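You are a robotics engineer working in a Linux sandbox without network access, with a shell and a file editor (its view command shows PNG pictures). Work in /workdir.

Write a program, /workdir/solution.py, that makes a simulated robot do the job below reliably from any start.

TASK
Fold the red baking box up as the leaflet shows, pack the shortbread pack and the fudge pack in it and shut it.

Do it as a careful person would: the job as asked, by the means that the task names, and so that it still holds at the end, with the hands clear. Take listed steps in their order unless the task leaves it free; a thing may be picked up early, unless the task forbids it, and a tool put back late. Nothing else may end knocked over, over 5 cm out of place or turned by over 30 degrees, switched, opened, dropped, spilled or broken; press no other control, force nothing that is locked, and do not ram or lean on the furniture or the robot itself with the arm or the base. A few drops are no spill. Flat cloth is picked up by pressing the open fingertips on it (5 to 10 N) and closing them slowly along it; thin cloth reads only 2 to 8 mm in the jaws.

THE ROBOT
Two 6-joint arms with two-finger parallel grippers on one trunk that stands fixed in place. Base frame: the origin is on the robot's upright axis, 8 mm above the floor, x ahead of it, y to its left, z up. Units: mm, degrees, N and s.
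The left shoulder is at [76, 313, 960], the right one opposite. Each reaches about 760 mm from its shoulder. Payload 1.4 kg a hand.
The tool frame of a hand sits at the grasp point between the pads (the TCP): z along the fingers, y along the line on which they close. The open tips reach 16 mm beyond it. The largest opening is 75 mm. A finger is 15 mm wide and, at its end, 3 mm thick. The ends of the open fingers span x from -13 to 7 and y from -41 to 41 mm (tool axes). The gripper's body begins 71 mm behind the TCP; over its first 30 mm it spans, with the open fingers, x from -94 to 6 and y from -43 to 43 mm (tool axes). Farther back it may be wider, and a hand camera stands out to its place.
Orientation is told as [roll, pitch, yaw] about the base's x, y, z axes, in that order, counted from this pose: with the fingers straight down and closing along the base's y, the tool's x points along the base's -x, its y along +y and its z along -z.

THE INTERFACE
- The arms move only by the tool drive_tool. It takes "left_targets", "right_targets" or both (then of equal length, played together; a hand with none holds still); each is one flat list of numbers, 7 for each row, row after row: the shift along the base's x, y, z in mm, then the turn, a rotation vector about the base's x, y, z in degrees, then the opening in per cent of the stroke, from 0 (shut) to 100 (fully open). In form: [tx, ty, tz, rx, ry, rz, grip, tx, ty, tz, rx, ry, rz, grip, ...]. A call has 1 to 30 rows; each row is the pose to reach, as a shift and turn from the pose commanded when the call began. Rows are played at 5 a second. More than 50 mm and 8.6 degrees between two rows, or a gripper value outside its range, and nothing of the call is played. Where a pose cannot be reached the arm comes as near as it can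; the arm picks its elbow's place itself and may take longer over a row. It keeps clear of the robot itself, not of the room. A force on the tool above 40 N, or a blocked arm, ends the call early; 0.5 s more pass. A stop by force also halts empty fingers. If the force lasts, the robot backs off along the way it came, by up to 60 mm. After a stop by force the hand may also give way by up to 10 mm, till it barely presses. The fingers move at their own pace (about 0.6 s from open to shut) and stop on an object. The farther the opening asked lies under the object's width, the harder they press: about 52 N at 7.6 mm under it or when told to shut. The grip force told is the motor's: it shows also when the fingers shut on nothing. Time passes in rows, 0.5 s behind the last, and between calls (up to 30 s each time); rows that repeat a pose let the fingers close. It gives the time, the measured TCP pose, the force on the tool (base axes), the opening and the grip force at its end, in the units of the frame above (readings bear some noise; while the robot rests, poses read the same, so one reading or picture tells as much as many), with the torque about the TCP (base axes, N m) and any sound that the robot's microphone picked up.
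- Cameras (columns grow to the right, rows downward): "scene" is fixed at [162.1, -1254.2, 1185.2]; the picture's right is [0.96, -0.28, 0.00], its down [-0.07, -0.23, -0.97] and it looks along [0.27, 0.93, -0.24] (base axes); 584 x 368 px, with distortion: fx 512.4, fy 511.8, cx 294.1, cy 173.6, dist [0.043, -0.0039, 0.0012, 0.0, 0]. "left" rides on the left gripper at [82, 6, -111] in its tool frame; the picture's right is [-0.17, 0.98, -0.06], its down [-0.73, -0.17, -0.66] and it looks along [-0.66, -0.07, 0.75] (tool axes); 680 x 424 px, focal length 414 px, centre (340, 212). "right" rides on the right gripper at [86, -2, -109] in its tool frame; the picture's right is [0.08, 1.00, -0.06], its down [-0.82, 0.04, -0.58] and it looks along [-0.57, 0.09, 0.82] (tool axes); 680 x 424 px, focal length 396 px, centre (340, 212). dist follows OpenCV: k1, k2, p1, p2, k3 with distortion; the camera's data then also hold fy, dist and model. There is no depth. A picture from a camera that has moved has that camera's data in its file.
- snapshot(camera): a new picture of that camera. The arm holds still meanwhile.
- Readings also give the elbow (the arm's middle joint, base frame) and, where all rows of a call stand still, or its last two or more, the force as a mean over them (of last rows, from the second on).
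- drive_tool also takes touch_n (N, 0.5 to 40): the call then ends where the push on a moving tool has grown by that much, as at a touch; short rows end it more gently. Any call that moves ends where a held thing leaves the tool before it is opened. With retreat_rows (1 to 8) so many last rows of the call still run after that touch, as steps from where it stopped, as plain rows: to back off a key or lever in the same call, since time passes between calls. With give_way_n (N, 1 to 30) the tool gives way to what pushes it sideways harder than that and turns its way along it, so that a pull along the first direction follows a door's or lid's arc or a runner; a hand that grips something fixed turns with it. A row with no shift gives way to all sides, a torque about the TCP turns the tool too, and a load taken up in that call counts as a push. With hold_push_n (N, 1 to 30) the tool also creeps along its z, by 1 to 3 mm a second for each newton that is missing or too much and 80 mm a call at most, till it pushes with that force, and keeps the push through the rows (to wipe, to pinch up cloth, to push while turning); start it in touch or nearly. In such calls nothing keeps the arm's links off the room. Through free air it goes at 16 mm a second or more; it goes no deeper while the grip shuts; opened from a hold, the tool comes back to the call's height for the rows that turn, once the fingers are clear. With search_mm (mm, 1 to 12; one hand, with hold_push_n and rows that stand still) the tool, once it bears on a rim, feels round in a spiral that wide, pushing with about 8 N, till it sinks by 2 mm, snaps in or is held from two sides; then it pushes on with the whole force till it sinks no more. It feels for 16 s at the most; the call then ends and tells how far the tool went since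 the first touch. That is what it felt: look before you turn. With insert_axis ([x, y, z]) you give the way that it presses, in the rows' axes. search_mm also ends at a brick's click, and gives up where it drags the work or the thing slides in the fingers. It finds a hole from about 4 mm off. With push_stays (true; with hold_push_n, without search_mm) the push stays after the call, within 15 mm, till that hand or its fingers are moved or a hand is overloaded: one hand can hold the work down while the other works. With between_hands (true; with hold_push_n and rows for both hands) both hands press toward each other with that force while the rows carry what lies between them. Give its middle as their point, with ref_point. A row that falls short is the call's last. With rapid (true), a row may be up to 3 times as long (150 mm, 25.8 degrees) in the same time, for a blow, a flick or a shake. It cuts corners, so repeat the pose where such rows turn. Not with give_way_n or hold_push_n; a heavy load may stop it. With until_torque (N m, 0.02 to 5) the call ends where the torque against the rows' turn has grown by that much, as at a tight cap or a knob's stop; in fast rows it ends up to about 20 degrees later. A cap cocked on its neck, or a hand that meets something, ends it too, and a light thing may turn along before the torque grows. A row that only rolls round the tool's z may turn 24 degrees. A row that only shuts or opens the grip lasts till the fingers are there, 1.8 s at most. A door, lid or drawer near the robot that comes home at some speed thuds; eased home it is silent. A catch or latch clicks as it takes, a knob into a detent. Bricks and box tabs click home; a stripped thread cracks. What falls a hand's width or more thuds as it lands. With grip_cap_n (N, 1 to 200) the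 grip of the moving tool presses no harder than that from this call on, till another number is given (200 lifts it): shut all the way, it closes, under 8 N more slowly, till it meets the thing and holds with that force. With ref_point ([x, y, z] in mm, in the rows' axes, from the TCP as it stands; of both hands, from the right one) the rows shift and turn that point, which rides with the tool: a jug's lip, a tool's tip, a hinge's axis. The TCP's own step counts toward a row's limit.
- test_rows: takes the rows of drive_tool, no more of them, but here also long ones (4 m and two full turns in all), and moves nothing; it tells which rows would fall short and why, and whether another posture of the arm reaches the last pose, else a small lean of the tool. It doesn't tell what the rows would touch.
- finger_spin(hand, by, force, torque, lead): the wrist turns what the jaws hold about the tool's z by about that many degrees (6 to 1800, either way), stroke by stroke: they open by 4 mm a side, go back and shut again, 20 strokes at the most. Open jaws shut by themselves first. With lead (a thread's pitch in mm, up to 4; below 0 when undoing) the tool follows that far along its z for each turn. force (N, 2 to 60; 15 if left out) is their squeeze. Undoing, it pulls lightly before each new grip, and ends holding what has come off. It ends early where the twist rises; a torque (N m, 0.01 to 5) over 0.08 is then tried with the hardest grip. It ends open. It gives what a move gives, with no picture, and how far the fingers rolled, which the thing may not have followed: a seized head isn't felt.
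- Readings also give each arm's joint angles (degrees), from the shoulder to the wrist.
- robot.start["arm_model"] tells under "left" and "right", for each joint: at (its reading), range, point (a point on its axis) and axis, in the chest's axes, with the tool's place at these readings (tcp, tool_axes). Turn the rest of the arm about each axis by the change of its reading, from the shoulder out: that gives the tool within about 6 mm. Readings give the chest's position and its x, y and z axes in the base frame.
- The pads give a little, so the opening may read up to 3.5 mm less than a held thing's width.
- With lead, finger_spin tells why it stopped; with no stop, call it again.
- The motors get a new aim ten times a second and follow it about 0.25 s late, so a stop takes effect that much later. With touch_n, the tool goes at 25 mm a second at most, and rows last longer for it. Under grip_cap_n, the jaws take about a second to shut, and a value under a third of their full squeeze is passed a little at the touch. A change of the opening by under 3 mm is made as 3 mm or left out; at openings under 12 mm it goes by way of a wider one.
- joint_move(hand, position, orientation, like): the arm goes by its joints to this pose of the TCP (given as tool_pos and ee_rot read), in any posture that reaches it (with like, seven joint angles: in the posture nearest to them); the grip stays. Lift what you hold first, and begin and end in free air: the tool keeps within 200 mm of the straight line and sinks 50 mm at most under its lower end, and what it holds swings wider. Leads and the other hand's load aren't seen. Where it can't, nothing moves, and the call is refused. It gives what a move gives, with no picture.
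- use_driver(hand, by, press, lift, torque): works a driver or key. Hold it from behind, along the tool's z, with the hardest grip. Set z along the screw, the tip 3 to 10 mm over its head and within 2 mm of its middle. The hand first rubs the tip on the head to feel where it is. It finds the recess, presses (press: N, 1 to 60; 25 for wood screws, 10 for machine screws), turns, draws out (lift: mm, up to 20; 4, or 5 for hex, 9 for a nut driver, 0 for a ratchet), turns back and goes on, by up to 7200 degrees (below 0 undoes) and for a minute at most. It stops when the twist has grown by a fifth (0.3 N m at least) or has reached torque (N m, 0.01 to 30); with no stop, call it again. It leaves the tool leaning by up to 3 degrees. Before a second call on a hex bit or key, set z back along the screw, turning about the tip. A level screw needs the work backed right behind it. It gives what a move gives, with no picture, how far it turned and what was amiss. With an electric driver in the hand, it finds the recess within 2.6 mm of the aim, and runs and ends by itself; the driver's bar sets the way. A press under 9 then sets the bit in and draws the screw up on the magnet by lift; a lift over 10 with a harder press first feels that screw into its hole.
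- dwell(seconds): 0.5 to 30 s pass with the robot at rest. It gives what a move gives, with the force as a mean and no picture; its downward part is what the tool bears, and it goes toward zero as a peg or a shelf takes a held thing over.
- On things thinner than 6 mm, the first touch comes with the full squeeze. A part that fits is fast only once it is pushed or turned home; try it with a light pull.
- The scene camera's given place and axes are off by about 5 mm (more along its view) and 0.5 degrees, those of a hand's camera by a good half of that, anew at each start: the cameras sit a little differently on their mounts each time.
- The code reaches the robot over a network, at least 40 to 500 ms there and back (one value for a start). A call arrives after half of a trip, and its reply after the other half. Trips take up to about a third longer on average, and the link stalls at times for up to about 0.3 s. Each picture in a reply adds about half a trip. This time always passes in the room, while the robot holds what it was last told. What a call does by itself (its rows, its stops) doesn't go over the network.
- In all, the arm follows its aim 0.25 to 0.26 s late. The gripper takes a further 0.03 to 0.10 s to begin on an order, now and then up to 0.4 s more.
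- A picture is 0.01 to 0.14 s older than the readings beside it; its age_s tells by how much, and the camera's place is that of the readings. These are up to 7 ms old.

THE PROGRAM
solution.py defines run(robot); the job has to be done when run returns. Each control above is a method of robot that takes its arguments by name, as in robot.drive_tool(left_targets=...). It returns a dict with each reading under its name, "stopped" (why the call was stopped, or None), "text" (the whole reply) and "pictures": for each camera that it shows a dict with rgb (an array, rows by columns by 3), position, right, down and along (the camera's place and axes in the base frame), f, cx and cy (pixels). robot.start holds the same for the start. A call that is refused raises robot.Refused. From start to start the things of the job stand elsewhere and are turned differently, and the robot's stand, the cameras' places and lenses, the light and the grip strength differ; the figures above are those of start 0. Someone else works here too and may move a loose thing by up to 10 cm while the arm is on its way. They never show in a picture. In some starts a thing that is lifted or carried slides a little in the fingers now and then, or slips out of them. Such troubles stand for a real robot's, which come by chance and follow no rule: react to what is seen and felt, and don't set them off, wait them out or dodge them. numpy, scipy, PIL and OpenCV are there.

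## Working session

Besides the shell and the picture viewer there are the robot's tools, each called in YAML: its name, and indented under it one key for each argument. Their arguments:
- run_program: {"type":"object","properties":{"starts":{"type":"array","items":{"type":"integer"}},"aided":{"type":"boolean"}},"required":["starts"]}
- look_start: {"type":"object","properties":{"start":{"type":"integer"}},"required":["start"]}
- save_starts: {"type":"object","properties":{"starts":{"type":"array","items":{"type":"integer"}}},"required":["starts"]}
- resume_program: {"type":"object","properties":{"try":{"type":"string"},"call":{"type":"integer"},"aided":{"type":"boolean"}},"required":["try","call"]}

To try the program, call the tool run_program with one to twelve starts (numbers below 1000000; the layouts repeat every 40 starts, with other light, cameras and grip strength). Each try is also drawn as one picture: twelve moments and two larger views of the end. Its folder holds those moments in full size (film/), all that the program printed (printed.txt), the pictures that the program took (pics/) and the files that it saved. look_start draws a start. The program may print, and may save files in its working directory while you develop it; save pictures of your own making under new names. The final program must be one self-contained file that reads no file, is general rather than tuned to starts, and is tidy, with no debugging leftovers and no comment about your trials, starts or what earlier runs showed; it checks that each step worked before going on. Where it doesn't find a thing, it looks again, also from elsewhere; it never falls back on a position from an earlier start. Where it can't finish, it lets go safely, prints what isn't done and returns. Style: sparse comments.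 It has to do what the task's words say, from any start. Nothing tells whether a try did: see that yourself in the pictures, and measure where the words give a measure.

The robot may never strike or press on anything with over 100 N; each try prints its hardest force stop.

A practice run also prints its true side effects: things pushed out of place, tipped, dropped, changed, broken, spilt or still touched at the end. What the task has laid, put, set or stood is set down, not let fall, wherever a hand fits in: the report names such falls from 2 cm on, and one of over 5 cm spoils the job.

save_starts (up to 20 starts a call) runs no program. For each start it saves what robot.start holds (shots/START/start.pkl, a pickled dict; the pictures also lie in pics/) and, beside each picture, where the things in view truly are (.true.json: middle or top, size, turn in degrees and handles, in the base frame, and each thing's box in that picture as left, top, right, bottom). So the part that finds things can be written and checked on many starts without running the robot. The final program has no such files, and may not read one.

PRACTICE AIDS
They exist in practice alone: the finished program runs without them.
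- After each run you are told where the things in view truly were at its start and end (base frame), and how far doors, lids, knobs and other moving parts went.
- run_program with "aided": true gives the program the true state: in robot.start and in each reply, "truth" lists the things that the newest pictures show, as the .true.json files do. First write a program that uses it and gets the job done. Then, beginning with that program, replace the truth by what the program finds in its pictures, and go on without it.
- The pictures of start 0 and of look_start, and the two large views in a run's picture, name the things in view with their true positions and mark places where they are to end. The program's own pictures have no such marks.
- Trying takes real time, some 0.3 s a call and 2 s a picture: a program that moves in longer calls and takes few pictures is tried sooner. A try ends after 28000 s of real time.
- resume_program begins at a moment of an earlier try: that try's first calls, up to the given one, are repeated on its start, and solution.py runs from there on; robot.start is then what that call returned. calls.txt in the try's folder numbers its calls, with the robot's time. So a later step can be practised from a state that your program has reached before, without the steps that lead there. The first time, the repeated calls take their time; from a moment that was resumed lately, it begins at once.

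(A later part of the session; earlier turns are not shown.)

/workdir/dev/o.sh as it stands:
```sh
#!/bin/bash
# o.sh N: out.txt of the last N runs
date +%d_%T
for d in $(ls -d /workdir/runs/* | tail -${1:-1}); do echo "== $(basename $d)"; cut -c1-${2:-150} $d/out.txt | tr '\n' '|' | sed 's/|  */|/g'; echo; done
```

```bash
cd /workdir && cat dev/xp.py
```

```text
class R_(Dev,Rig):
    def look(s,h,wide=False):
        v=s.view(h); s.inject(); t=s.tracker; T=s.robot.now.get('box')
        if T:
            for i,val,sp in ((0,T['centre'][0],.4),(1,T['centre'][1],.4),(YAW,t.x[YAW]+(T['yaw']-t.x[YAW]+90)%180-90,.35)):
                t.P[i]=t.P[:,i]=0; t.x[i]=val; t.P[i,i]=sp**2
        k=t.update([v],(60,60,40,30,20,12,8,6,4,3,3) if wide else (16,12,8,6,4,3,3)); s.log[-1]['post']=t.x.copy()
        if k<.8: print('look',h,'#%d'%(len(s.log)-1),'%.2f'%k)
    def margin(s,h,*aims): return min(s.tracker.joints_for(h,a.tip,a.R)[1] for a in aims)
    def mv(s,h,tag,*aims,**k):
        ok=s.move(h,*aims,**k); s.show(h,tag); return ok
    def park(s,h):
        a=s.arms[h].now(); s.move(h,a.but(shift=Z*max(0,s.tracker.box.origin[2]+110-a.point[2])),step=25)
        s.travel({h:Aim([s.tracker.box.origin[0]-20,330*SIDE[h],900],DOWN@spin(2,45*SIDE[h]),75)})
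def pick(g,h,pt,Rs): return max(Rs,key=lambda R:g.tracker.joints_for(h,pt,R)[1])
def tool(blade,lean=(0,0,0)):
    """blade: horizontal direction of the blade; lean: degrees and direction in which the top leans"""
    return rot(np.cross(Z,lean))@np.column_stack([-unit(blade),np.cross(Z,unit(blade)),-Z])
def hold(g,h,xy,R,press=22,z=90):
    A=lambda z,f=0:Aim(g.tracker.box.at(*xy,z),R,0,force=-f*Z)
    g.travel({h:A(z).but(width=75)}); g.look(h,True)
    g.move(h,A(z),A(15)); g.move(h,A(1.5),A(1.5,3),step=4); g.mv(h,'hold',A(1.5,press))
def pinch(g,h,name,L,along=0,cap=10,press=23,lean=12,s=0,r=-1.9):
    c,u,ax=g.tracker.box.crease(name); sg=np.sign((shoulder(h)-c)@ax); f=np.sign(tool(-ax*sg)[:,1]@u); arm=g.arms[h]
    def B(roll,w,bb,dz=0,press=0,push=0,grip=None):
        c,u,ax=g.tracker.box.crease(name); d=ax*sg
        return Aim(c+along*d-u*bb+Z*(1.5+dz+5.5*sin(lean)),rot(ax*roll)@tool(-d,d*lean),w,-f,-press*Z-push*u,w-grip if grip else 0)
    def st(tag):
        c,u,ax=g.tracker.box.crease(name); A_,B_=arm.now(-f).point-c,arm.now(f).point-c
        print('  ',tag,'A %.1f z%.1f B %.1f z%.1f roll %.1f'%(-A_@u,A_[2],B_@u,B_[2],atan2((B_-A_)[2],(B_-A_)@u)),fv([arm.force(-f)@u,arm.force(-f)[2]],'%.1f'),'w%.1f/%.0f'%(arm.width,arm.squeeze),g.robot.angles().get(name)); return -A_@u,atan2((B_-A_)[2],(B_-A_)@u),A_@ax*sg
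    W=74; b0=W-L*cos(s)-4
    g.travel({h:B(r,W,b0,80)}); g.look(h,True)
    g.move(h,B(r,W,b0,10)); g.look(h); g.move(h,B(r,W,b0,5)); g.settle(h); st('hover')
    g.move(h,B(r,W,b0),B(r,W,b0,0,4),B(r,W,b0,0,press,4),step=6); arm.extra*=0; bb,ro,along=st('press')
    g.move(h,B(r,W,bb,0,press,4)); bb,ro,along=st('anchor'); dr=np.clip(r-ro,-1.5,1.5)
    g.move(h,B(r+dr,W,bb,0,press,4)); st('fix')
    wn=bb+L*cos(s); w=bb*cos(27)+L*cos(100-27)+1.5
    g.move(h,*[B(r+dr,wn,bb,0,press,4,wn-5)]*3,grip_cap_n=cap,step=30); st('close')
    S=lambda roll,grip:B(roll+dr,np.hypot(bb+L*cos(max(s,1.8*roll)),L*sin(max(0,1.8*roll))),bb,0,press,4.5,grip)
    g.move(h,S(r-1.5,wn-5)); st('dip')
    g.move(h,S(r,wn-5),S(8,wn-9),S(27,w),step=5); st('roll')
    g.mv(h,'up',B(27,W,bb,0,press/2),B(27,W,bb,12),B(0,W,b0,12),grip_cap_n=200)
def flatten(g,h,name,L,along=0,lean=12,top=148,M=195,press=24,again=False):
    c,u,ax=g.tracker.box.crease(name); sg=np.sign((shoulder(h)-c)@ax); d=ax*sg; R=tool(-d,d*lean); f=np.sign(R[:,1]@u); r=L-9
    P=lambda o,z,F=(0,0,0):Aim(c+along*d+u*o+Z*z,R,60,f,F)
    def A(a,F): return P(L*cos(a)+1.5,L*sin(a)-9,-F*u+.2*F*Z*cos(a)) if a<90 else P(r*cos(a)+1.5*sin(a),r*sin(a)-4*cos(a),F*(-u*sin(a)+Z*cos(a)))
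    g.mv(h,'a60',A(25,0),A(35,2),A(55,M/L),A(65,M/L),step=6); g.settle(h,3,1); g.show(h)
    g.mv(h,'a100',A(80,M/L),A(90,M/r),A(100,M/r),step=6); g.settle(h,3,2); g.show(h)
    g.mv(h,'over',*[A(a,M/r) for a in (120,135)],step=4)
    g.mv(h,'flat',*([A(top,0).but(force=-5*u-press*Z)] if top<150 else [A(155,M/r),A(top,M/r),A(top,press)]),step=4); g.arms[h].extra*=0
    g.mv(h,'free',*[A(160,3)]*(top>150),A(135,2.5),P(0,L-8),P(20,L-8),P(20,L+25))
    if g.shown.get(name,90)<70: raise SystemExit
def ear(g,h,s,e,lean=38,z=12,w=9):
    b=g.tracker.box; d=e*b.R[:,1]; u=b.R[:,0]*s; R=tool(-d,d*lean); f=-np.sign(R[:,1]@u)
    A=lambda x,y,z,w,roll=0,F=(0,0),k=1:Aim(g.tracker.box.at(s*x,e*y,z),rot(np.cross(Z,u)*roll)@R,w,f*k,b.R@[s*F[0],e*F[1],0])
    g.travel({h:A(50,126,80,75)}); g.look(h)
    g.move(h,A(120,128,60,0,5),A(116,128,z,0,12))
    g.mv(h,'in1',A(91,128,z,0,18,(-.5,0)),A(72,125,z,0,18,(-1.3,0)),step=5)
    g.mv(h,'in2',A(56,115,z,0,18,(-1,-.5)),A(48,99,z,0,18,(-.3,-1)),step=5)
    g.mv(h,'in3',A(48,101,z+6,20),A(48,101,z+6,66),A(49,80,z+6,66,0,(0,-1)),A(58,61,z+6,56,0,(.5,-1)),step=6)
    g.mv(h,'squeeze',A(88.5,56,z+6,26,k=-1),A(88.5,56,z+6,w,k=-1),A(88.5,56,z+6,w,k=-1),step=4)
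    g.mv(h,'open',A(88.5,56,z+6,75,k=-1),step=6)
    g.mv(h,'free',A(100,56,z+6,75,k=-1),A(100,50,80,75,k=-1))
def drag(g,h,goal):
    a=g.arms[h].aim; d=np.r_[goal-g.tracker.box.origin[:2],0]; p=g.arms[h].now().point+d
    for k in range(3):
        d=(p-g.arms[h].now().point)*[1,1,0]
        if np.linalg.norm(d)<4: break
        g.mv(h,'drag',g.arms[h].aim.but(shift=d,force=a.force+5*unit(d)),step=6)
    g.mv(h,'hold',g.arms[h].now().but(R=a.R,width=0,force=-22*Z,shift=-2*Z))
def front(g,h,x=0,cap=25):
    b=g.tracker.box; v=b.R[:,1]; bl=b.R[:,0]*np.sign(b.R[0,0]); f=np.sign(tool(bl)[:,1]@v)
    A=lambda y,z,roll,w=0,F=(0,0):Aim(g.tracker.box.at(x,y,z),tool(bl,-v*roll),w,f,v*F[0]+Z*F[1])
    g.move(h,A(-207,30,42)); g.move(h,A(-207,4,42),A(-205,.5,42,0,(0,-2)),A(-176,.5,42,0,(2,-1)),step=5)
    up=lambda a,r=78:A(-91.6-r*cos(a)-3*sin(a),r*sin(a),42-a*.2,0,(2*sin(a)+.5*cos(a),2.6*cos(a)))
    g.mv(h,'up30',up(10,80),up(20),up(30),step=8)
    g.mv(h,'up60',up(45),up(60),step=8)
    g.mv(h,'up95',up(75),up(99,82),step=8)
    def over(a,r=34,F=5): return A(-89+r*sin(a)-3*cos(a),48+r*cos(a),22,max(0,r*sin(a)+16-3*cos(a)),(F*cos(a+15),-F*sin(a+15)))
    g.mv(h,'o45',over(30),over(45),step=5)
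    g.mv(h,'o75',over(60),over(75),step=5)
    g.mv(h,'o105',over(90),over(105),step=5)
    if g.shown.get('rim',50)+g.shown.get('inner',50)<80: raise SystemExit
    g.mv(h,'o135',over(120),over(135).but(R=tool(bl,-v*10),width=34),step=5); g.view(h)
    g.mv(h,'down',A(-66,20,0,29,(-1,-5)),step=4)
    g.mv(h,'pre',A(-72,18,0,19,(0,-4)),A(-72,18,0,19,(0,-4)),step=30,grip_cap_n=15)
    g.mv(h,'low',A(-66,8,0,28,(0,-4)),step=4); g.keep()
    for cap in (20,30,40,200):
        g.mv(h,'click%d'%cap,A(-85,8,0,0),A(-85,8,0,0),A(-85,8,0,0),step=30,grip_cap_n=cap)
        if g.arms[h].width<12: break
    g.view(h)
    g.mv(h,'open',A(-70,16,0,36),A(-70,70,0,36),grip_cap_n=200); print(g.sounds)
def seat(g,h):
    b=g.tracker.box; v=b.R[:,1]; A=lambda z,F=0:Aim(g.tracker.box.at(0,-87,z),tool(v),0,force=-F*Z)
    g.travel({h:A(90).but(width=75)}); g.look(h); g.move(h,A(80),A(58)); g.move(h,A(50),A(50,3),step=4)
    for F in (12,20,28): g.mv(h,'seat%d'%F,A(50,F))
    g.mv(h,'off',A(50),A(80))
def raise_back(g,h,x=0):
    b=g.tracker.box; v=-b.R[:,1]; bl=b.R[:,0]*np.sign(b.R[0,0]); f=np.sign(tool(bl)[:,1]@v)
    A=lambda y,z,roll,w=0,F=(0,0):Aim(g.tracker.box.at(x,y,z),tool(bl,-v*roll),w,f,v*F[0]+Z*F[1])
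    g.move(h,A(368,30,42)); g.move(h,A(368,4,42),A(366,.5,42,0,(0,-2)),A(335,.5,42,0,(2,-1)),step=5)
    up=lambda a,r=232:A(91.6+r*cos(a)+3*sin(a),r*sin(a),42,0,(.8*sin(a),.9*cos(a)))
    g.mv(h,'up30',up(5,238),up(15),up(30))
    g.mv(h,'up90',up(45),up(60),up(75),up(90),step=16)
    g.mv(h,'up103',up(103)); g.view('scene')
    g.mv(h,'rest',up(85),up(70),up(55),up(42),up(42,290),step=20)
    dn=lambda a,r=200,F=.8:A(91.6+r*cos(a),r*sin(a)+1.5,a*.3,0,(-F*sin(a),-F*cos(a)))
    g.mv(h,'lay',dn(58,285,0),dn(58,F=0),dn(45),dn(30),dn(15),dn(0),dn(0,F=10),step=16)
def close(g,F,K):
    b=g.tracker.box; v=-b.R[:,1]; bl=b.R[:,0]*np.sign(b.R[0,0]); f=np.sign(tool(bl)[:,1]@v); h=K
    A=lambda y,z,roll,w=0,F=(0,0):Aim(g.tracker.box.at(0,y,z),tool(bl,-v*roll),w,f,v*F[0]+Z*F[1])
    g.travel({h:A(370,130,42,75)})
    g.move(h,A(360,8,50))
    up=lambda a,r=195:A(91.6+r*cos(a)+3*sin(a),r*sin(a),50-a/10,0,(a/100*sin(a),a/100*cos(a)))
    g.mv(h,'under',up(2,212)); g.view('scene')
    g.mv(h,'up30',up(10,205),up(20),up(30))
    if g.shown.get('back',0)<26 and 'dry' not in __import__('sys').argv[0]: raise SystemExit
    g.mv(h,'up90',up(45),up(60),up(75),up(90),step=16)
    ov=lambda a,r=148,F=1.2:A(91.6-r*sin(a)+3*cos(a),48+r*cos(a)+1.5*sin(a),41-a*.2,0,(F*cos(a),-F*sin(a)))
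    g.mv(h,'l30',ov(15),ov(30)); g.mv(h,'l45',ov(45),step=6); g.mv(h,'l60',ov(60),step=6); g.keep()
    tuck(g,F,K)
def tuck(g,F,K):
    b=g.tracker.box; v=-b.R[:,1]; bl=b.R[:,0]*np.sign(b.R[0,0]); f=np.sign(tool(bl)[:,1]@v); h=K
    A=lambda y,z,roll,w=0,F=(0,0):Aim(g.tracker.box.at(0,y,z),tool(bl,-v*roll),w,f,v*F[0]+Z*F[1])
    ov=lambda a,r=148,F=1.2:A(91.6-r*sin(a)+3*cos(a),48+r*cos(a)+1.5*sin(a),41-a*.15,0,(F*cos(a),-F*sin(a)))
    a=g.arms[F].aim; a=a.but(finger=np.sign(a.R[:,1]@v))
    def ang():
        p=b.R.T@(g.arms[h].now(f).point-b.origin); return atan2(91.6-p[1],p[2]-48)+1
    g.mv(h,'l66',ov(67),step=6); g.view(F)
    for k in range(6):
        g.mv(F,'tuck',a.but(width=14),a.but(width=14)); g.mv(h,'push',ov(ang()+1,F=7),step=4); g.view(F); g.mv(F,'shut',a.but(width=2),a.but(width=2)); g.show(h,'%.1f'%ang())
        if ang()>80 or g.arms[F].now().point[2]<b.origin[2]+44: break
    if g.shown.get('flap',90)<80: raise SystemExit
    g.move(F,a); g.mv(h,'l90',ov(90,F=4),step=4); g.view(F)
    for P in (10,): g.mv(h,'P%d'%P,ov(90,F=P))
    g.mv(h,'off',ov(90),ov(70,F=0)); g.view(F); g.robot.dwell(seconds=10); g.show(h); g.keep()
def lift(g,h,fl=93):
    b=g.tracker.box; bl=b.R[:,0]*np.sign(b.R[0,0])
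    def A(a,w,d=22,F=0):
        k=b.folded({'back':a,'lid':0,'flap':fl}); return Aim(k.at(0,312.5+d,0,'flap'),tool(bl,-b.R[:,1]*(a+fl-95)),w,0,F*Z)
    g.travel({h:A(0,75,100)}); g.look(h); g.move(h,A(0,40,60),A(0,40)); g.mv(h,'grip',*[A(0,0)]*6,grip_cap_n=8)
    g.mv(h,'lift',A(10,0,F=.5),A(20,0,F=.5),A(35,0,F=.5)); g.mv(h,'down',A(15,0)); g.mv(h,'open',A(15,50),A(15,50,70),grip_cap_n=200)
def unbend(g,h,to):
    b=g.tracker.box; bl=b.R[:,0]*np.sign(b.R[0,0]); u=b.R[:,1]
    A=lambda a,F=0,r=32:Aim(b.at(0,312.5+r*cos(a)-4*sin(a),r*sin(a)+1.5),tool(bl,-u*10),0,0,F*(u*sin(a)-Z*cos(a)))
    g.move(h,A(110).but(shift=50*Z),A(110))
    for t in to:
        g.mv(h,'un%d'%t,*[A(a,3) for a in range(90,t-1,-15)],step=6); g.mv(h,'rest',A(60),A(90),A(110))
        if g.shown.get('flap',0)<68: break
    g.move(h,A(110).but(shift=50*Z))
def tuck2(g,F,K,f0=54,first=True):
    b=g.tracker.box; v=-b.R[:,1]; bl=b.R[:,0]*np.sign(b.R[0,0]); f=np.sign(tool(bl)[:,1]@v)
    A=lambda y,z,roll,w=0,F=(0,0),k=1:Aim(b.at(0,y,z),tool(bl,-v*roll),w,f*k,v*F[0]+Z*F[1])
    def ov(a,r,roll,M=180,w=0,k=1,up=0): return A(91.6-r*sin(a)+3*cos(a),48+r*cos(a)+1.5*sin(a)+up,roll,w,(M/r*cos(a),-M/r*sin(a)),k)
    if first:
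        a=g.arms[F].aim; g.move(F,a.but(force=0*Z),a.but(force=0*Z,shift=20*Z+50*v))
        g.mv(K,'l69',ov(69,105,40),step=8)
        g.move(F,A(-140,130,-20,74),ov(70,141,-20,0,74,-1,40)); g.view(F); g.mv(F,'land',ov(70,141,-20,90,74,-1),step=6)
        g.move(K,ov(55,100,40,0),A(125,70,20),A(112,20,5),A(106,8,5)); g.mv(K,'stop',A(106,-1.5,5),A(106,-1.5,5,0,(2,-16)),step=4); g.show(F); g.keep()
    def T(lid,flap,d,push,down,e=45):
        k=b.folded({'back':88,'lid':lid,'flap':flap}); p=k.at(0,312.5+d,-1.5,'flap'); r=k.at(0,312.5-e,-1.5,'lid')
        return Aim(r,tool(bl,v*atan2((r-p)[2],(p-r)@v)),np.linalg.norm(r-p),-f,-v*push-Z*down)
    def st(): print('   front',fv(b.R.T@(g.arms[F].now(f).point-b.origin)))
    g.mv(F,'t40',T(72,40,28,0,1.2),step=5)
    g.mv(F,'t80',T(72,60,28,0,1.2),T(72,80,28,1.5,1.5),step=5); st()
    g.mv(F,'t108',T(72,95,28,2.5,1.5),T(72,108,28,3,1.5),step=5); st(); g.settle(F,2.5,3); g.show(F); st(); g.view(F)
    if g.shown.get('flap',100)<92: raise SystemExit
    g.mv(F,'in',T(82,108,28,3,2),step=4); st(); g.view(F); g.arms[F].extra*=0
    g.mv(F,'rel',T(84,95,18,1,3),T(86,80,6,0,4),step=4); st()
    g.mv(F,'down',ov(90,128,8,500,45,-1),step=4)
    g.mv(F,'home',ov(90,128,8,1500,45,-1),step=6)
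    g.mv(F,'off',ov(90,128,8,0,45,-1),ov(90,150,-10,0,75,-1,90)); g.view(F)
    g.move(K,A(106,-1.5,5),A(116,10,15),A(170,110,20)); g.robot.dwell(seconds=30); g.show(F); g.view('scene'); g.keep()
```

```bash
cd /workdir && bash dev/o.sh 4; ls runs/070_start46 runs/070_start41
```

```text
04_16:46:29
== 070_start41
0 survey edge 260 -10 box (490 -133 751 38) off(-7 1 -1 -0)|10 slide [(0, -60), (0, 250)] (-115 104 -38) left(27 -17 13)|24 slide [(0, -60), (0, 250)] (-34 16 -13) left(12 -2 5)|38 slide [(0, -60), (0, 250)] (-18 1 -6) left(6 -1 4)|53 slide [(0, -60), (0, 250)] (-14 -2 -4) left(4 -1 3)|70 pinch 0 + est33 RS=20|83 bend RS=21|91 look#26 r inspect:960  (-7 -2 -0 -1) RS=29/21 RFE=-16/0|91 bend RS=75|103 bend RS=76|113 bend RS=77|123 bend RS=78|133 pinch 0 + est36 LS=22|145 bend LS=82|161 turn_ear RBE=44|! 173 stopped in row 9 (right hand): the force on the tool passed its limit at 45 N (the reading|173 turn_ear LBE=-33|184 look#42 l inspect:960 LOST (-20 -16 2 5) RBE=72/44 LBE=-9/-33|188 turn_ear RBE=44|! 201 {'left hand short': "row 2 (row 2: the arm would meet the robot's body; short by 7.0 mm and 0.0 degrees)"}|! 202 {'left hand short': "row 6 (row 6: the arm would meet the robot's body; short by 7.0 mm and 2.0 degrees)"}|196 turn_ear LBE=-34|! 207 {'left hand short': 'row 10 (row 10: the arm would meet the other arm; short by 4.0 mm and 2.0 degrees)'}|! 209 {'the left forearm leant on something, up to 5 N': ''}|! 214 {'left hand short': 'row 1 (row 1: the arm would meet the other arm; short by 12.0 mm and 1.0 degrees)'}|! 215 stopped in row 3 (left hand): the arm was blocked (arm near the other arm); the commanded |FAILED 215 fold_ears the back ears do not stay in|
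== 070_start44
7 spot#6 shortbread survey:1042 NONE (322 466 747)|0 survey edge 276 13 box (454 60 744 62) off(6 -5 -5 0)|11 spot#9 shortbread locate:1058 NONE (322 466 747)|15 spot#12 shortbread locate:1058 NONE (322 466 747)|19 spot#15 shortbread locate:1058 NONE (322 466 747)|23 spot#18 shortbread locate:1058 NONE (322 466 747)|27 spot#21 shortbread locate:1058 NONE (322 466 747)|FAILED 27 arrange the shortbread pack is not to be seen|
== 070_start46
0 survey edge 216 -2 box (465 -144 753 2) off(14 0 -5 0)|7 pick fudge None|15 pick fudge ('left', (1, 0, 0, 0))|34 slide [(0, -60), (0, 250)] (-92 115 -2) left(30 -24 1)|47 slide [(0, -60), (0, 250)] (-18 26 -1) left(17 -5 -0)|62 pinch 0 - est-0 RS=17|75 pinch 1 + est26 RS=28|85 bend RS=77|94 bend RS=81|104 pinch 0 - est-0 LS=0|116 pinch 1 - est1 LS=8|126 pinch 2 + est28 LS=24|136 bend LS=77|145 bend LS=77|155 bend LS=77|172 turn_ear RBE=92|181 turn_ear LBE=91|198 turn_ear RFE=90|207 turn_ear LFE=91|217 pinch 0 - est0 inner=-0|230 pinch 1 + est16 inner=0|240 raise_front front=0 rim=4 inner=3 c0|247 pinch 2 + est19 inner=4|259 raise_front front=87 rim=13 inner=11 c0|263 roll_in front=52 rim=24 inner=68 c0|274 look#50 r inspect:960  (13 -0 -2 -0) front=75/51 rim=80/24 inner=100/68|274 unroll_front front=14 rim=11 inner=22 c0|279 raise_front front=25 rim=18 inner=37 c0|283 look#52 r fold_front:1488  (12 1 -2 -0) front=41/25 inner=19/37|286 look#53 r inspect:960  (12 -0 -2 -0) front=29/25 inner=59/37 rim=-8/18|286 unroll_front front=13 rim=10 inner=20 c0|291 raise_front front=24 rim=17 inner=35 c0|295 look#55 r fold_front:1488  (13 -0 -2 -0) front=38/24 inner=18/35|298 look#56 r inspect:960  (12 -1 -2 -0) front=27/24 inner=50/35 rim=-1/17|298 unroll_front front=12 rim=10 inner=19 c0|304 raise_front front=24 rim=16 inner=34 c0|308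 look#58 r fold_front:1488  (13 -1 -2 0) front=32/24|311 look#59 r inspect:960  (12 -1 -2 -0) front=27/24 inner=52/34 rim=-5/16|311 unroll_front front=12 rim=10 inner=18 c0|317 raise_front front=23 rim=16 inner=33 c0|321 look#61 r fold_front:1488  (13 -1 -2 0) front=32/23|324 look#62 r inspect:960  (12 -1 -2 -0) front=26/23 inner=47/33 rim=-1/16|324 unroll_front front=12 rim=10 inner=18 c0|329 raise_front front=23 rim=16 inner=33 c0|333 look#64 r fold_front:1488  (13 -1 -2 0) front=33/23|336 look#65 r inspect:960  (12 -1 -2 -0) front=26/23 inner=47/33 rim=-1/16|336 unroll_front front=12 rim=10 inner=18 c0|342 raise_front front=23 rim=16 inner=32 c0|346 look#67 r fold_front:1488  (13 -1 -2 0) front=32/23|349 look#68 r inspect:960  (12 -1 -2 -0) front=29/23 inner=24/32|349 unroll_front front=12 rim=10 inner=18 c0|354 raise_front front=23 rim=16 inner=32 c0|358 look#70 r fold_front:1488  (13 -1 -2 0) front=33/23|361 look#71 r inspect:960  (12 -1 -2 -0) front=26/23 inner=47/32 rim=-2/16|FAILED 361 fold_front the front wall does not lock|
== 070_start51
0 survey edge 138 0 box (352 -47 744 1) off(-3 3 -1 0)|7 pick fudge ('left', (-1, 20, 0, 0))|26 pinch 0 - est0 RS=0|39 pinch 1 - est0 RS=0|46 pinch 2 - est0 RS=6|56 pinch 3 + est25 RS=19|66 bend RS=76|75 bend RS=77|85 pinch 0 - est0 LS=0|! 103 {'right hand short': "row 6 (row 6: the arm would meet the robot's body; short by 9.0 mm and 1.0 degrees)"}|! 104 {'right hand short': "row 1 (row 1: the arm would meet the robot's body; short by 4.0 mm and 1.0 degrees)"}|! 105 {'right hand short': "row 1 (row 1: the arm would meet the robot's body; short by 5.0 mm and 1.0 degrees)"}|96 pinch 1 + est-0 LS=0|! 108 {'right hand short': "row 1 (row 1: the arm would meet the robot's body; short by 5.0 mm and 1.0 degrees)"}|! 110 {'right hand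 short': "row 1 (row 1: the arm would meet the robot's body; short by 13.0 mm and 1.0 degrees)"}|! 112 {'right hand short': "row 1 (row 1: the arm would meet the robot's body; short by 13.0 mm and 1.0 degrees)"}|olution.py", line 976, in insist|if attempt(k):|~~~~~~~^^^|File "solution.py", line 1358, in attempt|if self.angle(name) < 16 and not (self.pinch(hand, name, k) and self.angle(name) >= 16):|~~~~~~~~~~^^^^^^^^^^^^^^^|File "solution.py", line 1709, in g|c=s.robot.calls; r=f(s,*a,**k); both(c,name,after(s,r,*a)); return r|~^^^^^^^^^^|File "solution.py", line 1310, in pinch|self.settle(hand)|~~~~~~~~~~~^^^^^^|File "solution.py", line 682, in settle|aim, now = arm.aim, arm.now(arm.aim.finger)|^^^^^^^^^^^^^^|AttributeError: 'NoneType' object has no attribute 'finger'||
runs/070_start41:
calls.txt
film
film.png
log.pkl
out.txt
pics
printed.txt
solution.py
state_arrange_7.pkl
state_fold_ears_154.pkl
state_fold_sides_65.pkl
state_survey_0.pkl
trace.txt

runs/070_start46:
calls.txt
film
film.png
log.pkl
out.txt
pics
printed.txt
solution.py
state_arrange_7.pkl
state_fold_ears_165.pkl
state_fold_front_217.pkl
state_fold_sides_57.pkl
state_survey_0.pkl
trace.txt
```

```bash
cd /workdir && awk '$1>=65 && $1<=104 || $1==">>"' runs/070_start41/trace.txt | cut -c1-150 | head -70
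```

```text
>> 0 survey edge 260 -10 box (490 -133 751 38) off(-7 1 -1 -0)
>> 10 slide [(0, -60), (0, 250)] (-115 104 -38) left(27 -17 13)
>> 24 slide [(0, -60), (0, 250)] (-34 16 -13) left(12 -2 5)
>> 38 slide [(0, -60), (0, 250)] (-18 1 -6) left(6 -1 4)
>> 53 slide [(0, -60), (0, 250)] (-14 -2 -4) left(4 -1 3)
65 look#22 l arrange:1250  (-7 -2 -1 -1)
66 travel:705 r (-62 -391 197) e(-2 -2 -1) r(-1 1 0) F(0 1 0) w74/0  dB(-7 -2 -1 -1)
67 travel:705 l (-16 73 89) e(-1 1 -1) r(0 0 0) F(0 -0 -0) w75/0 
68 look#23 l hold:965  (-6 0 -1 -0)
69 hold:966 l (-17 73 11) e(-2 1 -0) r(0 0 0) F(0 0 0) w0/44  dB(-6 0 -1 -0)
70 hold:967 l (-20 71 3) e(-5 -1 1) r(-1 1 -1) F(0 1 -25) w0/44 
72 travel:705 r (64 -51 81) e(-0 -1 1) r(-0 -0 0) F(-0 0 -0) w74/0 
73 look#24 r pinch:1304  (-4 -2 -1 -1)
74 pinch:1305 r (64 -53 14) e(0 -3 1) r(-0 -0 -0) F(-0 0 0) w74/0  dB(-4 -2 -1 -1)
75 look#25 r pinch:1306  (-6 -3 -0 -0)
76 pinch:1309 r (63 -52 7) e(-1 -2 -0) r(-0 0 -0) F(0 0 -0) w74/0  dB(-6 -3 -0 -0)
77 settle:689 r (64 -50 4) e(-0 -0 -3) r(0 -0 0) F(-0 0 2) w74/0 
78 settle:689 r (65 -49 12) e(1 1 5) r(-0 -0 0) F(-0 0 0) w74/0 
79 settle:689 r (64 -51 4) e(-1 -1 -3) r(0 -0 0) F(-0 0 2) w74/0 
80 pinch:1311 r (63 -51 8) e(-1 -1 6) r(-2 -1 0) F(-5 1 -24) w74/0 
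81 pinch:1314 r (64 -52 8) e(0 -1 5) r(-1 -1 0) F(-4 0 -23) w74/0 
82 pinch:1322 r (76 -53 11) e(13 -2 8) r(0 -2 1) F(-7 0 -19) w58/8  RS=48
83 pinch:1326 r (63 -50 15) e(-1 0 1) r(-0 -0 0) F(-0 0 0) w74/0  RS=20
>> 70 pinch 0 + est33 RS=20
84 bend:1344 r (74 -58 23) e(-34 -8 -12) r(-2 7 -0) F(-1 1 1) w60/0  RS=21
85 settle:689 r (104 -46 34) e(-4 4 -1) r(1 1 0) F(-0 -0 1) w60/0 
86 bend:1346 r (67 -52 32) e(-14 -2 -7) r(-0 3 0) F(-1 0 2) w60/0 
87 settle:689 r (80 -50 39) e(-1 -0 0) r(0 1 -0) F(0 0 -0) w60/0 
88 bend:1348 r (39 -59 7) e(-15 -9 -17) r(-1 3 -0) F(-2 0 -19) w60/0 
89 bend:1351 r (109 -49 77) e(-2 1 -3) r(0 1 0) F(0 -0 1) w66/0 
>> 83 bend RS=21
90 travel:705 r (-1 -116 114) e(-1 -1 -1) r(0 0 0) F(0 0 2) w3/0 
>> 91 look#26 r inspect:960  (-7 -2 -0 -1) RS=29/21 RFE=-16/0
92 travel:705 r (141 -51 81) e(-0 -1 1) r(-0 -0 -0) F(-0 0 0) w75/0 
93 look#27 r bend:1341  (-6 -1 0 -0) RFE=-16/0
94 bend:1342 r (138 -51 6) e(-3 -1 -2) r(-0 0 0) F(-0 0 1) w69/0  dB(-6 -1 0 -0)
95 bend:1344 r (111 -49 31) e(2 1 -3) r(0 -1 0) F(-5 -0 2) w60/2  RS=64
96 settle:689 r (102 -49 34) e(-6 1 -1) r(-0 1 0) F(-4 -0 1) w60/2  RS=74
97 bend:1346 r (77 -50 35) e(-4 0 -3) r(-0 1 0) F(-5 -0 2) w60/3  RS=111
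98 settle:689 r (77 -50 36) e(-5 -0 -3) r(0 1 -0) F(-5 -0 2) w60/2 
99 settle:689 r (78 -50 38) e(-4 -0 -1) r(-0 1 -0) F(-4 -0 2) w60/2  RS=108
100 bend:1348 r (70 -51 22) e(16 -1 -1) r(-0 -4 -0) F(-2 -0 -24) w60/1  RS=142 RFE=-16 RBE=-16
101 bend:1351 r (112 -50 80) e(1 -0 0) r(-0 -0 -0) F(-0 0 -0) w66/0  RS=75 RFE=-3 RBE=-3
>> 91 bend RS=75
102 travel:705 r (-0 -116 113) e(-0 -1 -2) r(-0 0 0) F(0 0 1) w5/0 
103 look#28 r inspect:960  (-7 -3 0 -0) RS=74/75
104 travel:705 r (105 -54 79) e(-5 -4 -1) r(-1 1 0) F(0 0 -0) w75/0 
>> 103 bend RS=76
>> 113 bend RS=77
>> 123 bend RS=78
>> 133 pinch 0 + est36 LS=22
>> 145 bend LS=82
>> 161 turn_ear RBE=44
>> 173 turn_ear LBE=-33
>> 184 look#42 l inspect:960 LOST (-20 -16 2 5) RBE=72/44 LBE=-9/-33
>> 188 turn_ear RBE=44
>> 196 turn_ear LBE=-34
>> FAILED 215 fold_ears the back ears do not stay in
```

```bash
cd /workdir && ls runs | tr '\n' ' '; for r in 049 050; do for d in runs/${r}*; do echo == $d; head -c 2500 $d/out.txt; done; done
```

```text
002_start1 004_start0 005_start2 006_start9 007_start9 008_start9 009_start9 010_start21 010_start9 011_start21 012_start10 013_start10 014_start10 015_start10 016_start10 017_start10 018_start10 019_start10 020_start9 021_start9 022_start9 023_start9 024_start11 024_start21 025_start11 026_start11 027_start11 028_start11 029_start11 030_start11 031_start11 032_start11 033_start11 034_start11 035_start11 036_start11 037_start11 037_start51 038_start51 039_start51 040_start51 041_start51 042_start51 043_start51 044_start51 045_start51 046_start51 047_start51 048_start51 049_start51 050_start51 051_start51 052_start51 053_start51 054_start51 055_start51 056_start51 057_start51 058_start51 059_start51 060_start51 061_start51 062_start51 063_start51 064_start51 065_start51 066_start51 067_start51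 068_start51 069_start51 070_start41 070_start44 070_start46 070_start51 == runs/049_start51
look right #0 0.59
58 135 r at (67 -7 26) e (7 3 -4) r (1 -2 0) F (-4.4 -0.7 -1.0) |4 w0/35  RS=135.0
59 F10 r at (66 -8 25) e (8 2 -2) r (1 -2 0) F (-4.5 -0.2 -8.3) |7 w0/35  RS=136.6 RBE=-3.6 RFE=-3.7
60 F16 r at (64 -8 23) e (9 2 -1) r (1 -2 0) F (-6.2 -0.1 -14.6) |15 w0/35  RS=141.4 RBE=-12.6 RFE=-12.6
61 F22 r at (59 -9 19) e (7 1 -2) r (0 -2 0) F (-6.2 -0.1 -19.6) |20 w0/36  RS=146.6 RFE=-26.7 RBE=-26.7
62 F28 r at (57 -9 16) e (6 1 -3) r (0 -1 0) F (-5.1 -0.1 -26.2) |25 w0/36  RS=153.4 RFE=-52.4 RBE=-49.4
64 free r at (104 -11 69) e (-1 -1 -3) r (-0 0 0) F (-0.1 -0.1 1.4) |6 w0/35  RS=88.2 RFE=-25.3 RBE=-23.2
== runs/050_start51
58 over r at (-62 -42 28) e (0 3 -1) r (0 -0 0) F (3.4 -0.4 -1.9) |9 w60/2  LS=135.2
59 flat r at (-58 -42 23) e (-2 3 -1) r (0 -0 -0) F (5.6 -0.4 -23.0) |27 w60/3  LBE=-25.0 LS=146.7 LFE=-25.1
60 free r at (-106 -45 72) e (1 -1 -1) r (0 0 0) F (-0.1 -0.0 -0.1) |2 w60/0  LS=82.7 LBE=-19.0 LFE=-19.0
64 over r at (62 -50 28) e (1 -5 -2) r (-1 0 -0) F (-3.5 0.7 -3.4) |9 w60/1  RS=135.7 RFE=-2.3 RBE=-2.3
65 flat r at (57 -52 23) e (2 -7 -1) r (-1 -1 -0) F (-6.2 0.5 -22.7) |24 w60/2  RS=145.4 RFE=-21.7 RBE=-21.7
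66 free r at (106 -46 69) e (-1 -1 -4) r (-0 0 -0) F (-0.2 0.0 1.2) |2 w60/0  RS=83.9 RFE=-15.0 RBE=-15.0
kept state 66 t=143
70 in1 r at (69 -126 9) e (-3 -1 -3) r (-0 1 -0) F (-0.9 0.3 -0.3) |7 w0/40  RFE=28.9
71 in2 r at (46 -99 9) e (-2 -0 -3) r (-0 0 -0) F (-0.1 0.7 0.8) |5 w0/40  RFE=80.8
72 in3 r at (60 -59 19) e (2 2 1) r (1 -0 0) F (0.2 0.8 -0.7) |5 w56/0  RFE=138.5 RS=77.7
73 squeeze r at (89 -58 17) e (1 -2 -1) r (-1 0 0) F (0.5 0.7 -0.6) |3 w12/0  RFE=165.9 RS=86.6
74 open r at (90 -57 16) e (1 -1 -2) r (-0 -0 -0) F (-0.3 0.0 0.5) |6 w75/0  RFE=91.8 RS=85.5
75 free r at (102 -52 77) e (2 -2 -3) r (-0 0 0) F (0.3 0.7 -1.4) |2 w75/0  RS=84.2
79 in1 r at (-70 -125 11) e (2 -0 -1) r (-0 -0 -0) F (0.8 -0.3 0.9) |4 w0/40  LFE=31.2
80 in2 r at (-45 -97 13) e (3 2 1) r (0 -1 0) F (-0.2 0.5 0.4) |4 w0/40  LFE=84.3 LS=83.5
81 in3 r at (-60 -58 18) e (-2 3 -0) r (1 0 0) F (-0.2 0.6 -0.8) |3 w55/0  LFE=138.3 LS=77.4
82 squeeze r at (-88 -57 17) e (0 -1 -1) r (-0 0 0) F (0.1 -0.0 0.5) |3 w8/4  LFE=172.0 LS=89.5
83 open r at (-93 -56 16) e (-4 -0 -2) r (-0 1 0) F (0.4 -0.9 1.7) |3 w75/0  LFE=92.5 LS=83.5
84 free r at (-100 -50 81) e (0 -0 1) r (0 -0 0) F (-0.1 0.3 -0.7) |2 w75/0  LS=83.0
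92 roll r at (-2 -125 5) e (-2 6 -3) r (-1 1 -0) F (0.1 5.7 -23.4) |27 w60/7  inner=24.6 rim=15.0
93 up r at (-1 -123 14) e (-1 -0 -1) r (-0 0 0) F (0.1 0.0 -0.1) |5 w74/0  inner=6.3 rim=0.1
kept state 93 t=208
96 up60 r at (-2 -132 78) e (-2 5 5) r (1 0 0) F (0.4 1.7 0.2) |3 w0/40  inner=16.6 rim=8.5 front=52.2
97 up95 r at (-2 -85 85) e (-2 2 2) r (1 0 0) F (0.2 1.5 -0.7) |3 w0/40  inner=15.5 rim=7.5 front=85.1
98 o45 r at (-1 -60 74) e (-1 6 0) r (1 0 -0) F (0.2 0.6 -2.8) |5 w39/0  inner=24.4 rim=28.8 front=91.3 LFE=98.7 RFE=100.9
99 o75 r at (0 -53 56) e (0 2 -1) r (0 0 -0) F (0.1 -0.8 -4.1) |6 w50/1  rim=57.0 inner=26.2 LFE=97.9 RFE=96.9
100 o105 r at (1 -57 34) e (1 -4 -5) r (-1 -0 -0) F (-0.5 -2.6 -2.9) |5 w50/2  rim=92.1 front=88.6 inner=29.1 LFE=91.1 RFE=91.1 LS=
```

View /workdir/runs/070_start46/film.png

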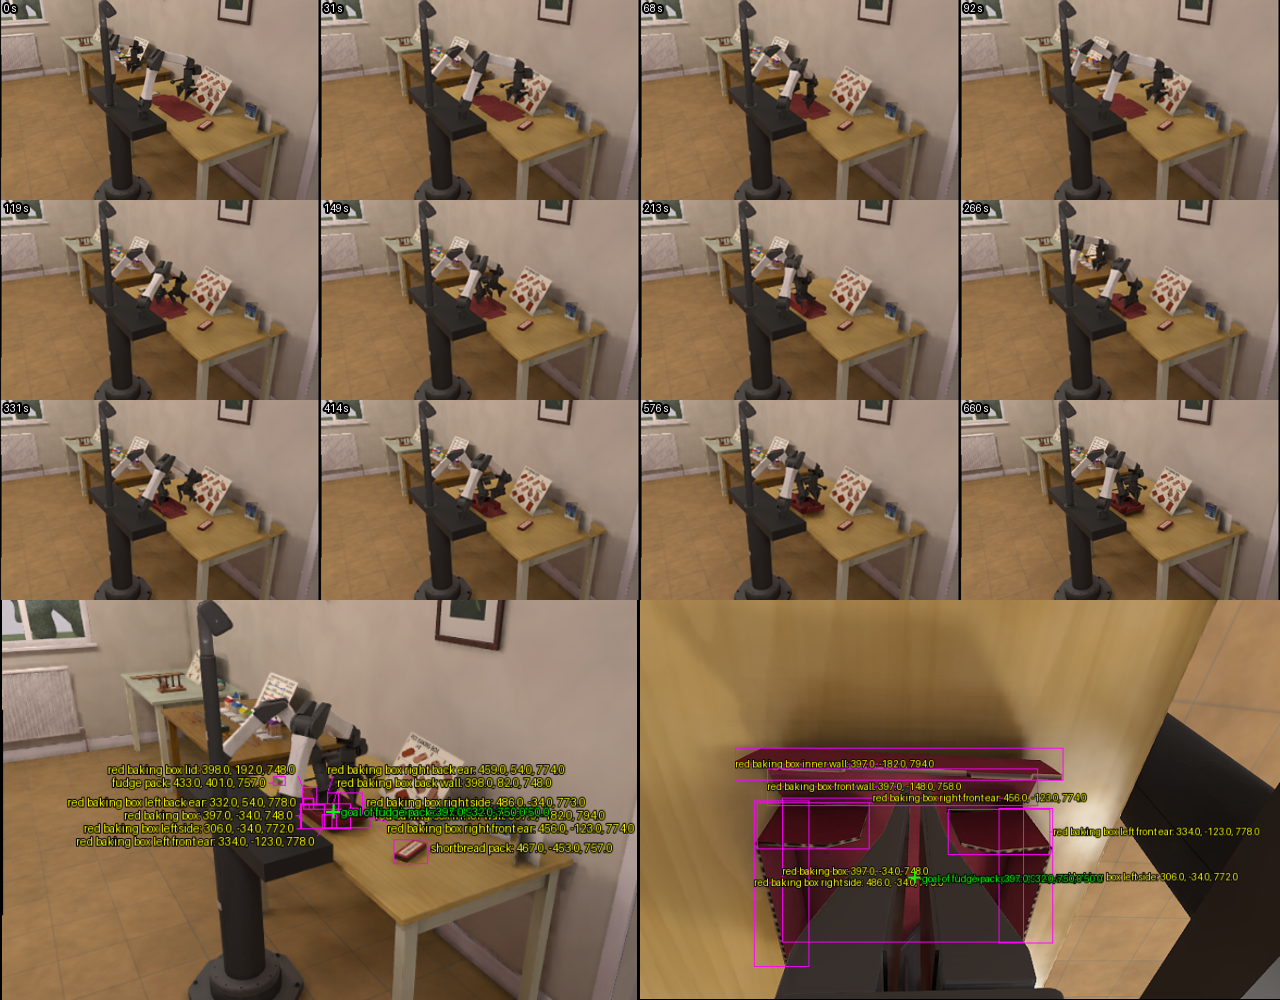

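```bash
cd /workdir && awk '$1>=247 && $1<=275 && $1!=">>"' runs/070_start46/trace.txt | cut -c1-150; echo; awk '$1>=154 && $1<=184 && $1!=">>"' runs/070_start41/trace.txt | cut -c1-150; grep -h "bend:1348" runs/070_*/trace.txt
```

```text
247 look#46 r inspect:960  (12 1 -2 -0) front=0/0 inner=3/3
249 travel:705 r (-2 -122 79) e(-2 -1 -1) r(-0 0 -0) F(0 0 -0) w74/0 
250 look#47 r pinch:1304  (12 3 -2 -0)
251 pinch:1305 r (-2 -121 11) e(-2 -1 -2) r(-0 0 -0) F(-0 -0 1) w74/0  dB(12 3 -2 -0)
252 look#48 r pinch:1306  (12 4 -2 -0)
253 pinch:1309 r (-1 -121 6) e(-1 -0 -1) r(0 0 0) F(0 -0 0) w74/0 
254 settle:689 r (-0 -120 8) e(-0 1 0) r(-0 0 -0) F(0 -0 1) w74/0 
255 settle:689 r (0 -121 8) e(0 -0 1) r(0 -0 0) F(0 -0 0) w74/0 
256 pinch:1311 r (-2 -119 2) e(-2 2 -1) r(-0 0 0) F(-0 3 -20) w74/0 
257 pinch:1314 r (-2 -119 3) e(0 0 -0) r(0 -0 0) F(-0 4 -23) w74/0 
258 pinch:1322 r (-1 -122 5) e(2 -3 2) r(0 0 -0) F(0 5 -24) w61/8  inner=20 rim=21
259 pinch:1326 r (-2 -121 13) e(-2 -1 -1) r(-0 0 0) F(0 -0 1) w74/0  inner=4 rim=4
260 raise_front:1424 r (-1 -208 30) e(-1 -1 -0) r(-0 0 0) F(0 0 -0) w0/40 
261 raise_front:1425 r (2 -186 2) e(2 -4 1) r(-1 -0 -0) F(0 3 -2) w0/40 
262 raise_front:1426 r (-0 -80 82) e(-0 1 1) r(1 0 -0) F(0 2 -1) w0/41  inner=11 rim=13 front=87
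263 look#49 r fold_front:1488  (12 -0 -2 -0) front=86/87
264 roll_in:1435 r (1 -59 56) e(1 -0 0) r(0 0 -0) F(-0 0 -6) w46/1  rim=32 inner=55 front=91 RFE=93 LFE=95 LS=80 dB(12 -0 -2 -0)
265 roll_in:1436 r (2 -64 41) e(2 -2 17) r(1 1 -1) F(0 -1 -12) w33/1  rim=28 inner=97 front=89 RFE=90 LFE=90 LS=83
266 roll_in:1437 r (1 -63 33) e(1 3 13) r(2 0 -0) F(0 -0 -12) w29/6  rim=29 inner=105 LS=84
267 roll_in:1438 r (2 -67 31) e(2 5 13) r(1 0 -0) F(0 1 -10) w26/9  inner=111
268 roll_in:1439 r (2 -65 21) e(2 1 11) r(0 -0 -0) F(0 1 -8) w28/2  inner=116 front=90 rim=32 LS=86
269 roll_in:1442 r (3 -74 18) e(3 11 10) r(0 -0 -0) F(0 1 -5) w21/9  inner=123 rim=36 LS=86
270 roll_in:1442 r (3 -83 16) e(3 2 8) r(-1 -0 -0) F(-0 1 -4) w11/21  inner=124 rim=50
271 roll_in:1443 r (-2 -70 78) e(-2 -0 -2) r(0 1 0) F(0 -0 -0) w36/0  inner=68 rim=24 front=52 LFE=87 LS=78
273 travel:705 r (-2 -102 113) e(-2 -2 -2) r(-0 0 -0) F(-0 0 1) w3/0 

154 look#37 r inspect:960  (-7 -1 1 0) LS=81/82 LBE=-17/-33
155 withdraw:899 l (-15 73 99) e(-0 1 0) r(-0 0 -0) F(-0 -1 -1) w0/45  dB(-7 -1 1 0)
156 travel:705 l (-24 452 197) e(-0 -0 -2) r(0 -0 -0) F(0 -0 2) w75/0 
158 travel:705 r (-17 -23 88) e(-2 -3 -2) r(-1 0 0) F(0 0 1) w75/0 
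159 look#38 r hold:965  (-6 -2 1 0) LBE=-17/-33
160 hold:966 r (-17 -22 11) e(-2 -2 -0) r(-0 0 0) F(0 0 0) w0/40 
161 hold:967 r (-17 -20 7) e(-2 0 6) r(1 1 -0) F(-0 0 -27) w0/41 
163 travel:705 l (49 127 80) e(-1 1 -0) r(0 -0 0) F(-0 0 1) w75/0 
164 look#39 l turn_ear:1396  (-6 -1 1 0)
165 turn_ear:1397 l (117 130 12) e(-0 2 0) r(0 0 0) F(0 -0 -0) w0/45 
166 turn_ear:1398 l (44 98 10) e(-4 -1 -2) r(0 1 0) F(-0 -0 1) w0/45  RBE=89 RS=83
167 turn_ear:1399 l (61 55 22) e(3 -6 4) r(-1 -1 -0) F(0 -0 0) w56/0  RBE=44 RS=78
168 turn_ear:1400 l (92 56 20) e(3 0 2) r(-0 -1 0) F(-0 -0 -0) w8/0  RS=89
169 turn_ear:1401 l (92 57 16) e(3 1 -2) r(0 -0 0) F(-1 0 1) w75/0  RS=87
170 turn_ear:1402 l (99 52 76) e(-1 2 -4) r(0 0 0) F(-0 -0 0) w75/0  RS=78
171 travel:705 l (-52 126 81) e(-2 -0 1) r(0 0 -0) F(0 -0 0) w75/0 
172 look#40 l turn_ear:1396  (-6 -1 2 -0) RBE=92/44
173 turn_ear:1397 l (-142 121 19)   F(-1 3 5) w0/41  LS=78 front=1 LFE=-18
174 withdraw:899 l (-138 119 82) e(5 -2 4) r(-0 -1 0) F(-0 -1 -2) w0/41 
175 travel:705 l (-46 125 81) e(4 -1 1) r(0 -1 -0) F(-0 -0 0) w75/0 
176 look#41 l turn_ear:1396  (-8 -3 2 -1) RBE=92/44
177 turn_ear:1397 l (-128 130 9) e(-11 2 -3) r(0 3 0) F(2 -1 -3) w0/42  LBE=-35 LS=46 LFE=-7 back=-1 dB(-9 0 4 1)
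178 turn_ear:1398 l (-40 92 18) e(8 -7 6) r(-1 -2 0) F(-1 1 2) w0/42  LS=64 LFE=-8 dB(-9 0 2 1)
179 turn_ear:1399 l (-55 54 21) e(3 -7 3) r(-1 -1 -1) F(-1 0 1) w55/0  LBE=-33 back=0 LFE=-10 dB(-20 -16 2 5)
180 turn_ear:1400 l (-84 56 20) e(4 -0 2) r(-0 -1 0) F(-0 -1 -1) w8/0 
181 turn_ear:1401 l (-84 56 19) e(4 -0 1) r(-0 -1 0) F(-0 -0 -1) w75/0 
182 turn_ear:1402 l (-97 49 82) e(3 -1 2) r(-0 -1 -0) F(-0 -1 -1) w75/0 
183 travel:705 l (4 113 117) e(4 -2 2) r(-0 -0 -0) F(0 0 -2) w4/0 
88 bend:1348 r (39 -59 7) e(-15 -9 -17) r(-1 3 -0) F(-2 0 -19) w60/0 
100 bend:1348 r (70 -51 22) e(16 -1 -1) r(-0 -4 -0) F(-2 -0 -24) w60/1  RS=142 RFE=-16 RBE=-16
110 bend:1348 r (82 -47 15) e(28 3 -8) r(1 -6 1) F(-3 0 -19) w60/3  RS=134
120 bend:1348 r (83 -44 15) e(29 6 -8) r(2 -6 -0) F(-2 0 -19) w61/4  RS=132
130 bend:1348 r (82 -46 15) e(28 4 -8) r(1 -6 -0) F(-2 0 -20) w60/4  RS=136 RFE=-5 RBE=-5
151 bend:1348 r (-53 -51 27) e(2 -1 4) r(-1 -1 -0) F(4 2 -28) w60/3  LBE=-31 LS=149 LFE=-31
91 bend:1348 r (58 -45 22) e(3 5 -1) r(1 -1 1) F(-6 -2 -25) w61/2  RS=146 RFE=-24 RBE=-24
101 bend:1348 r (66 -52 16) e(12 -2 -7) r(0 -3 0) F(-1 -1 -22) w60/2  RFE=-26 RS=146 RBE=-26
142 bend:1348 r (-54 -48 24) e(1 2 -0) r(-0 -1 0) F(4 1 -27) w60/1  LBE=-25 LS=147 LFE=-25
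152 bend:1348 r (-84 -56 9) e(-30 -6 -14) r(-2 6 1) F(-3 -2 -19) w60/0  LS=95
162 bend:1348 r (-84 -56 9) e(-31 -6 -14) r(-2 6 1) F(-3 -2 -20) w60/0  LS=95
72 bend:1348 r (61 -53 23) e(7 -3 -1) r(0 -1 -0) F(-5 0 -26) w60/2  RS=143 RFE=-17 RBE=-17
82 bend:1348 r (81 -46 12) e(27 4 -11) r(1 -6 -0) F(-3 0 -16) w60/4  RS=136
```

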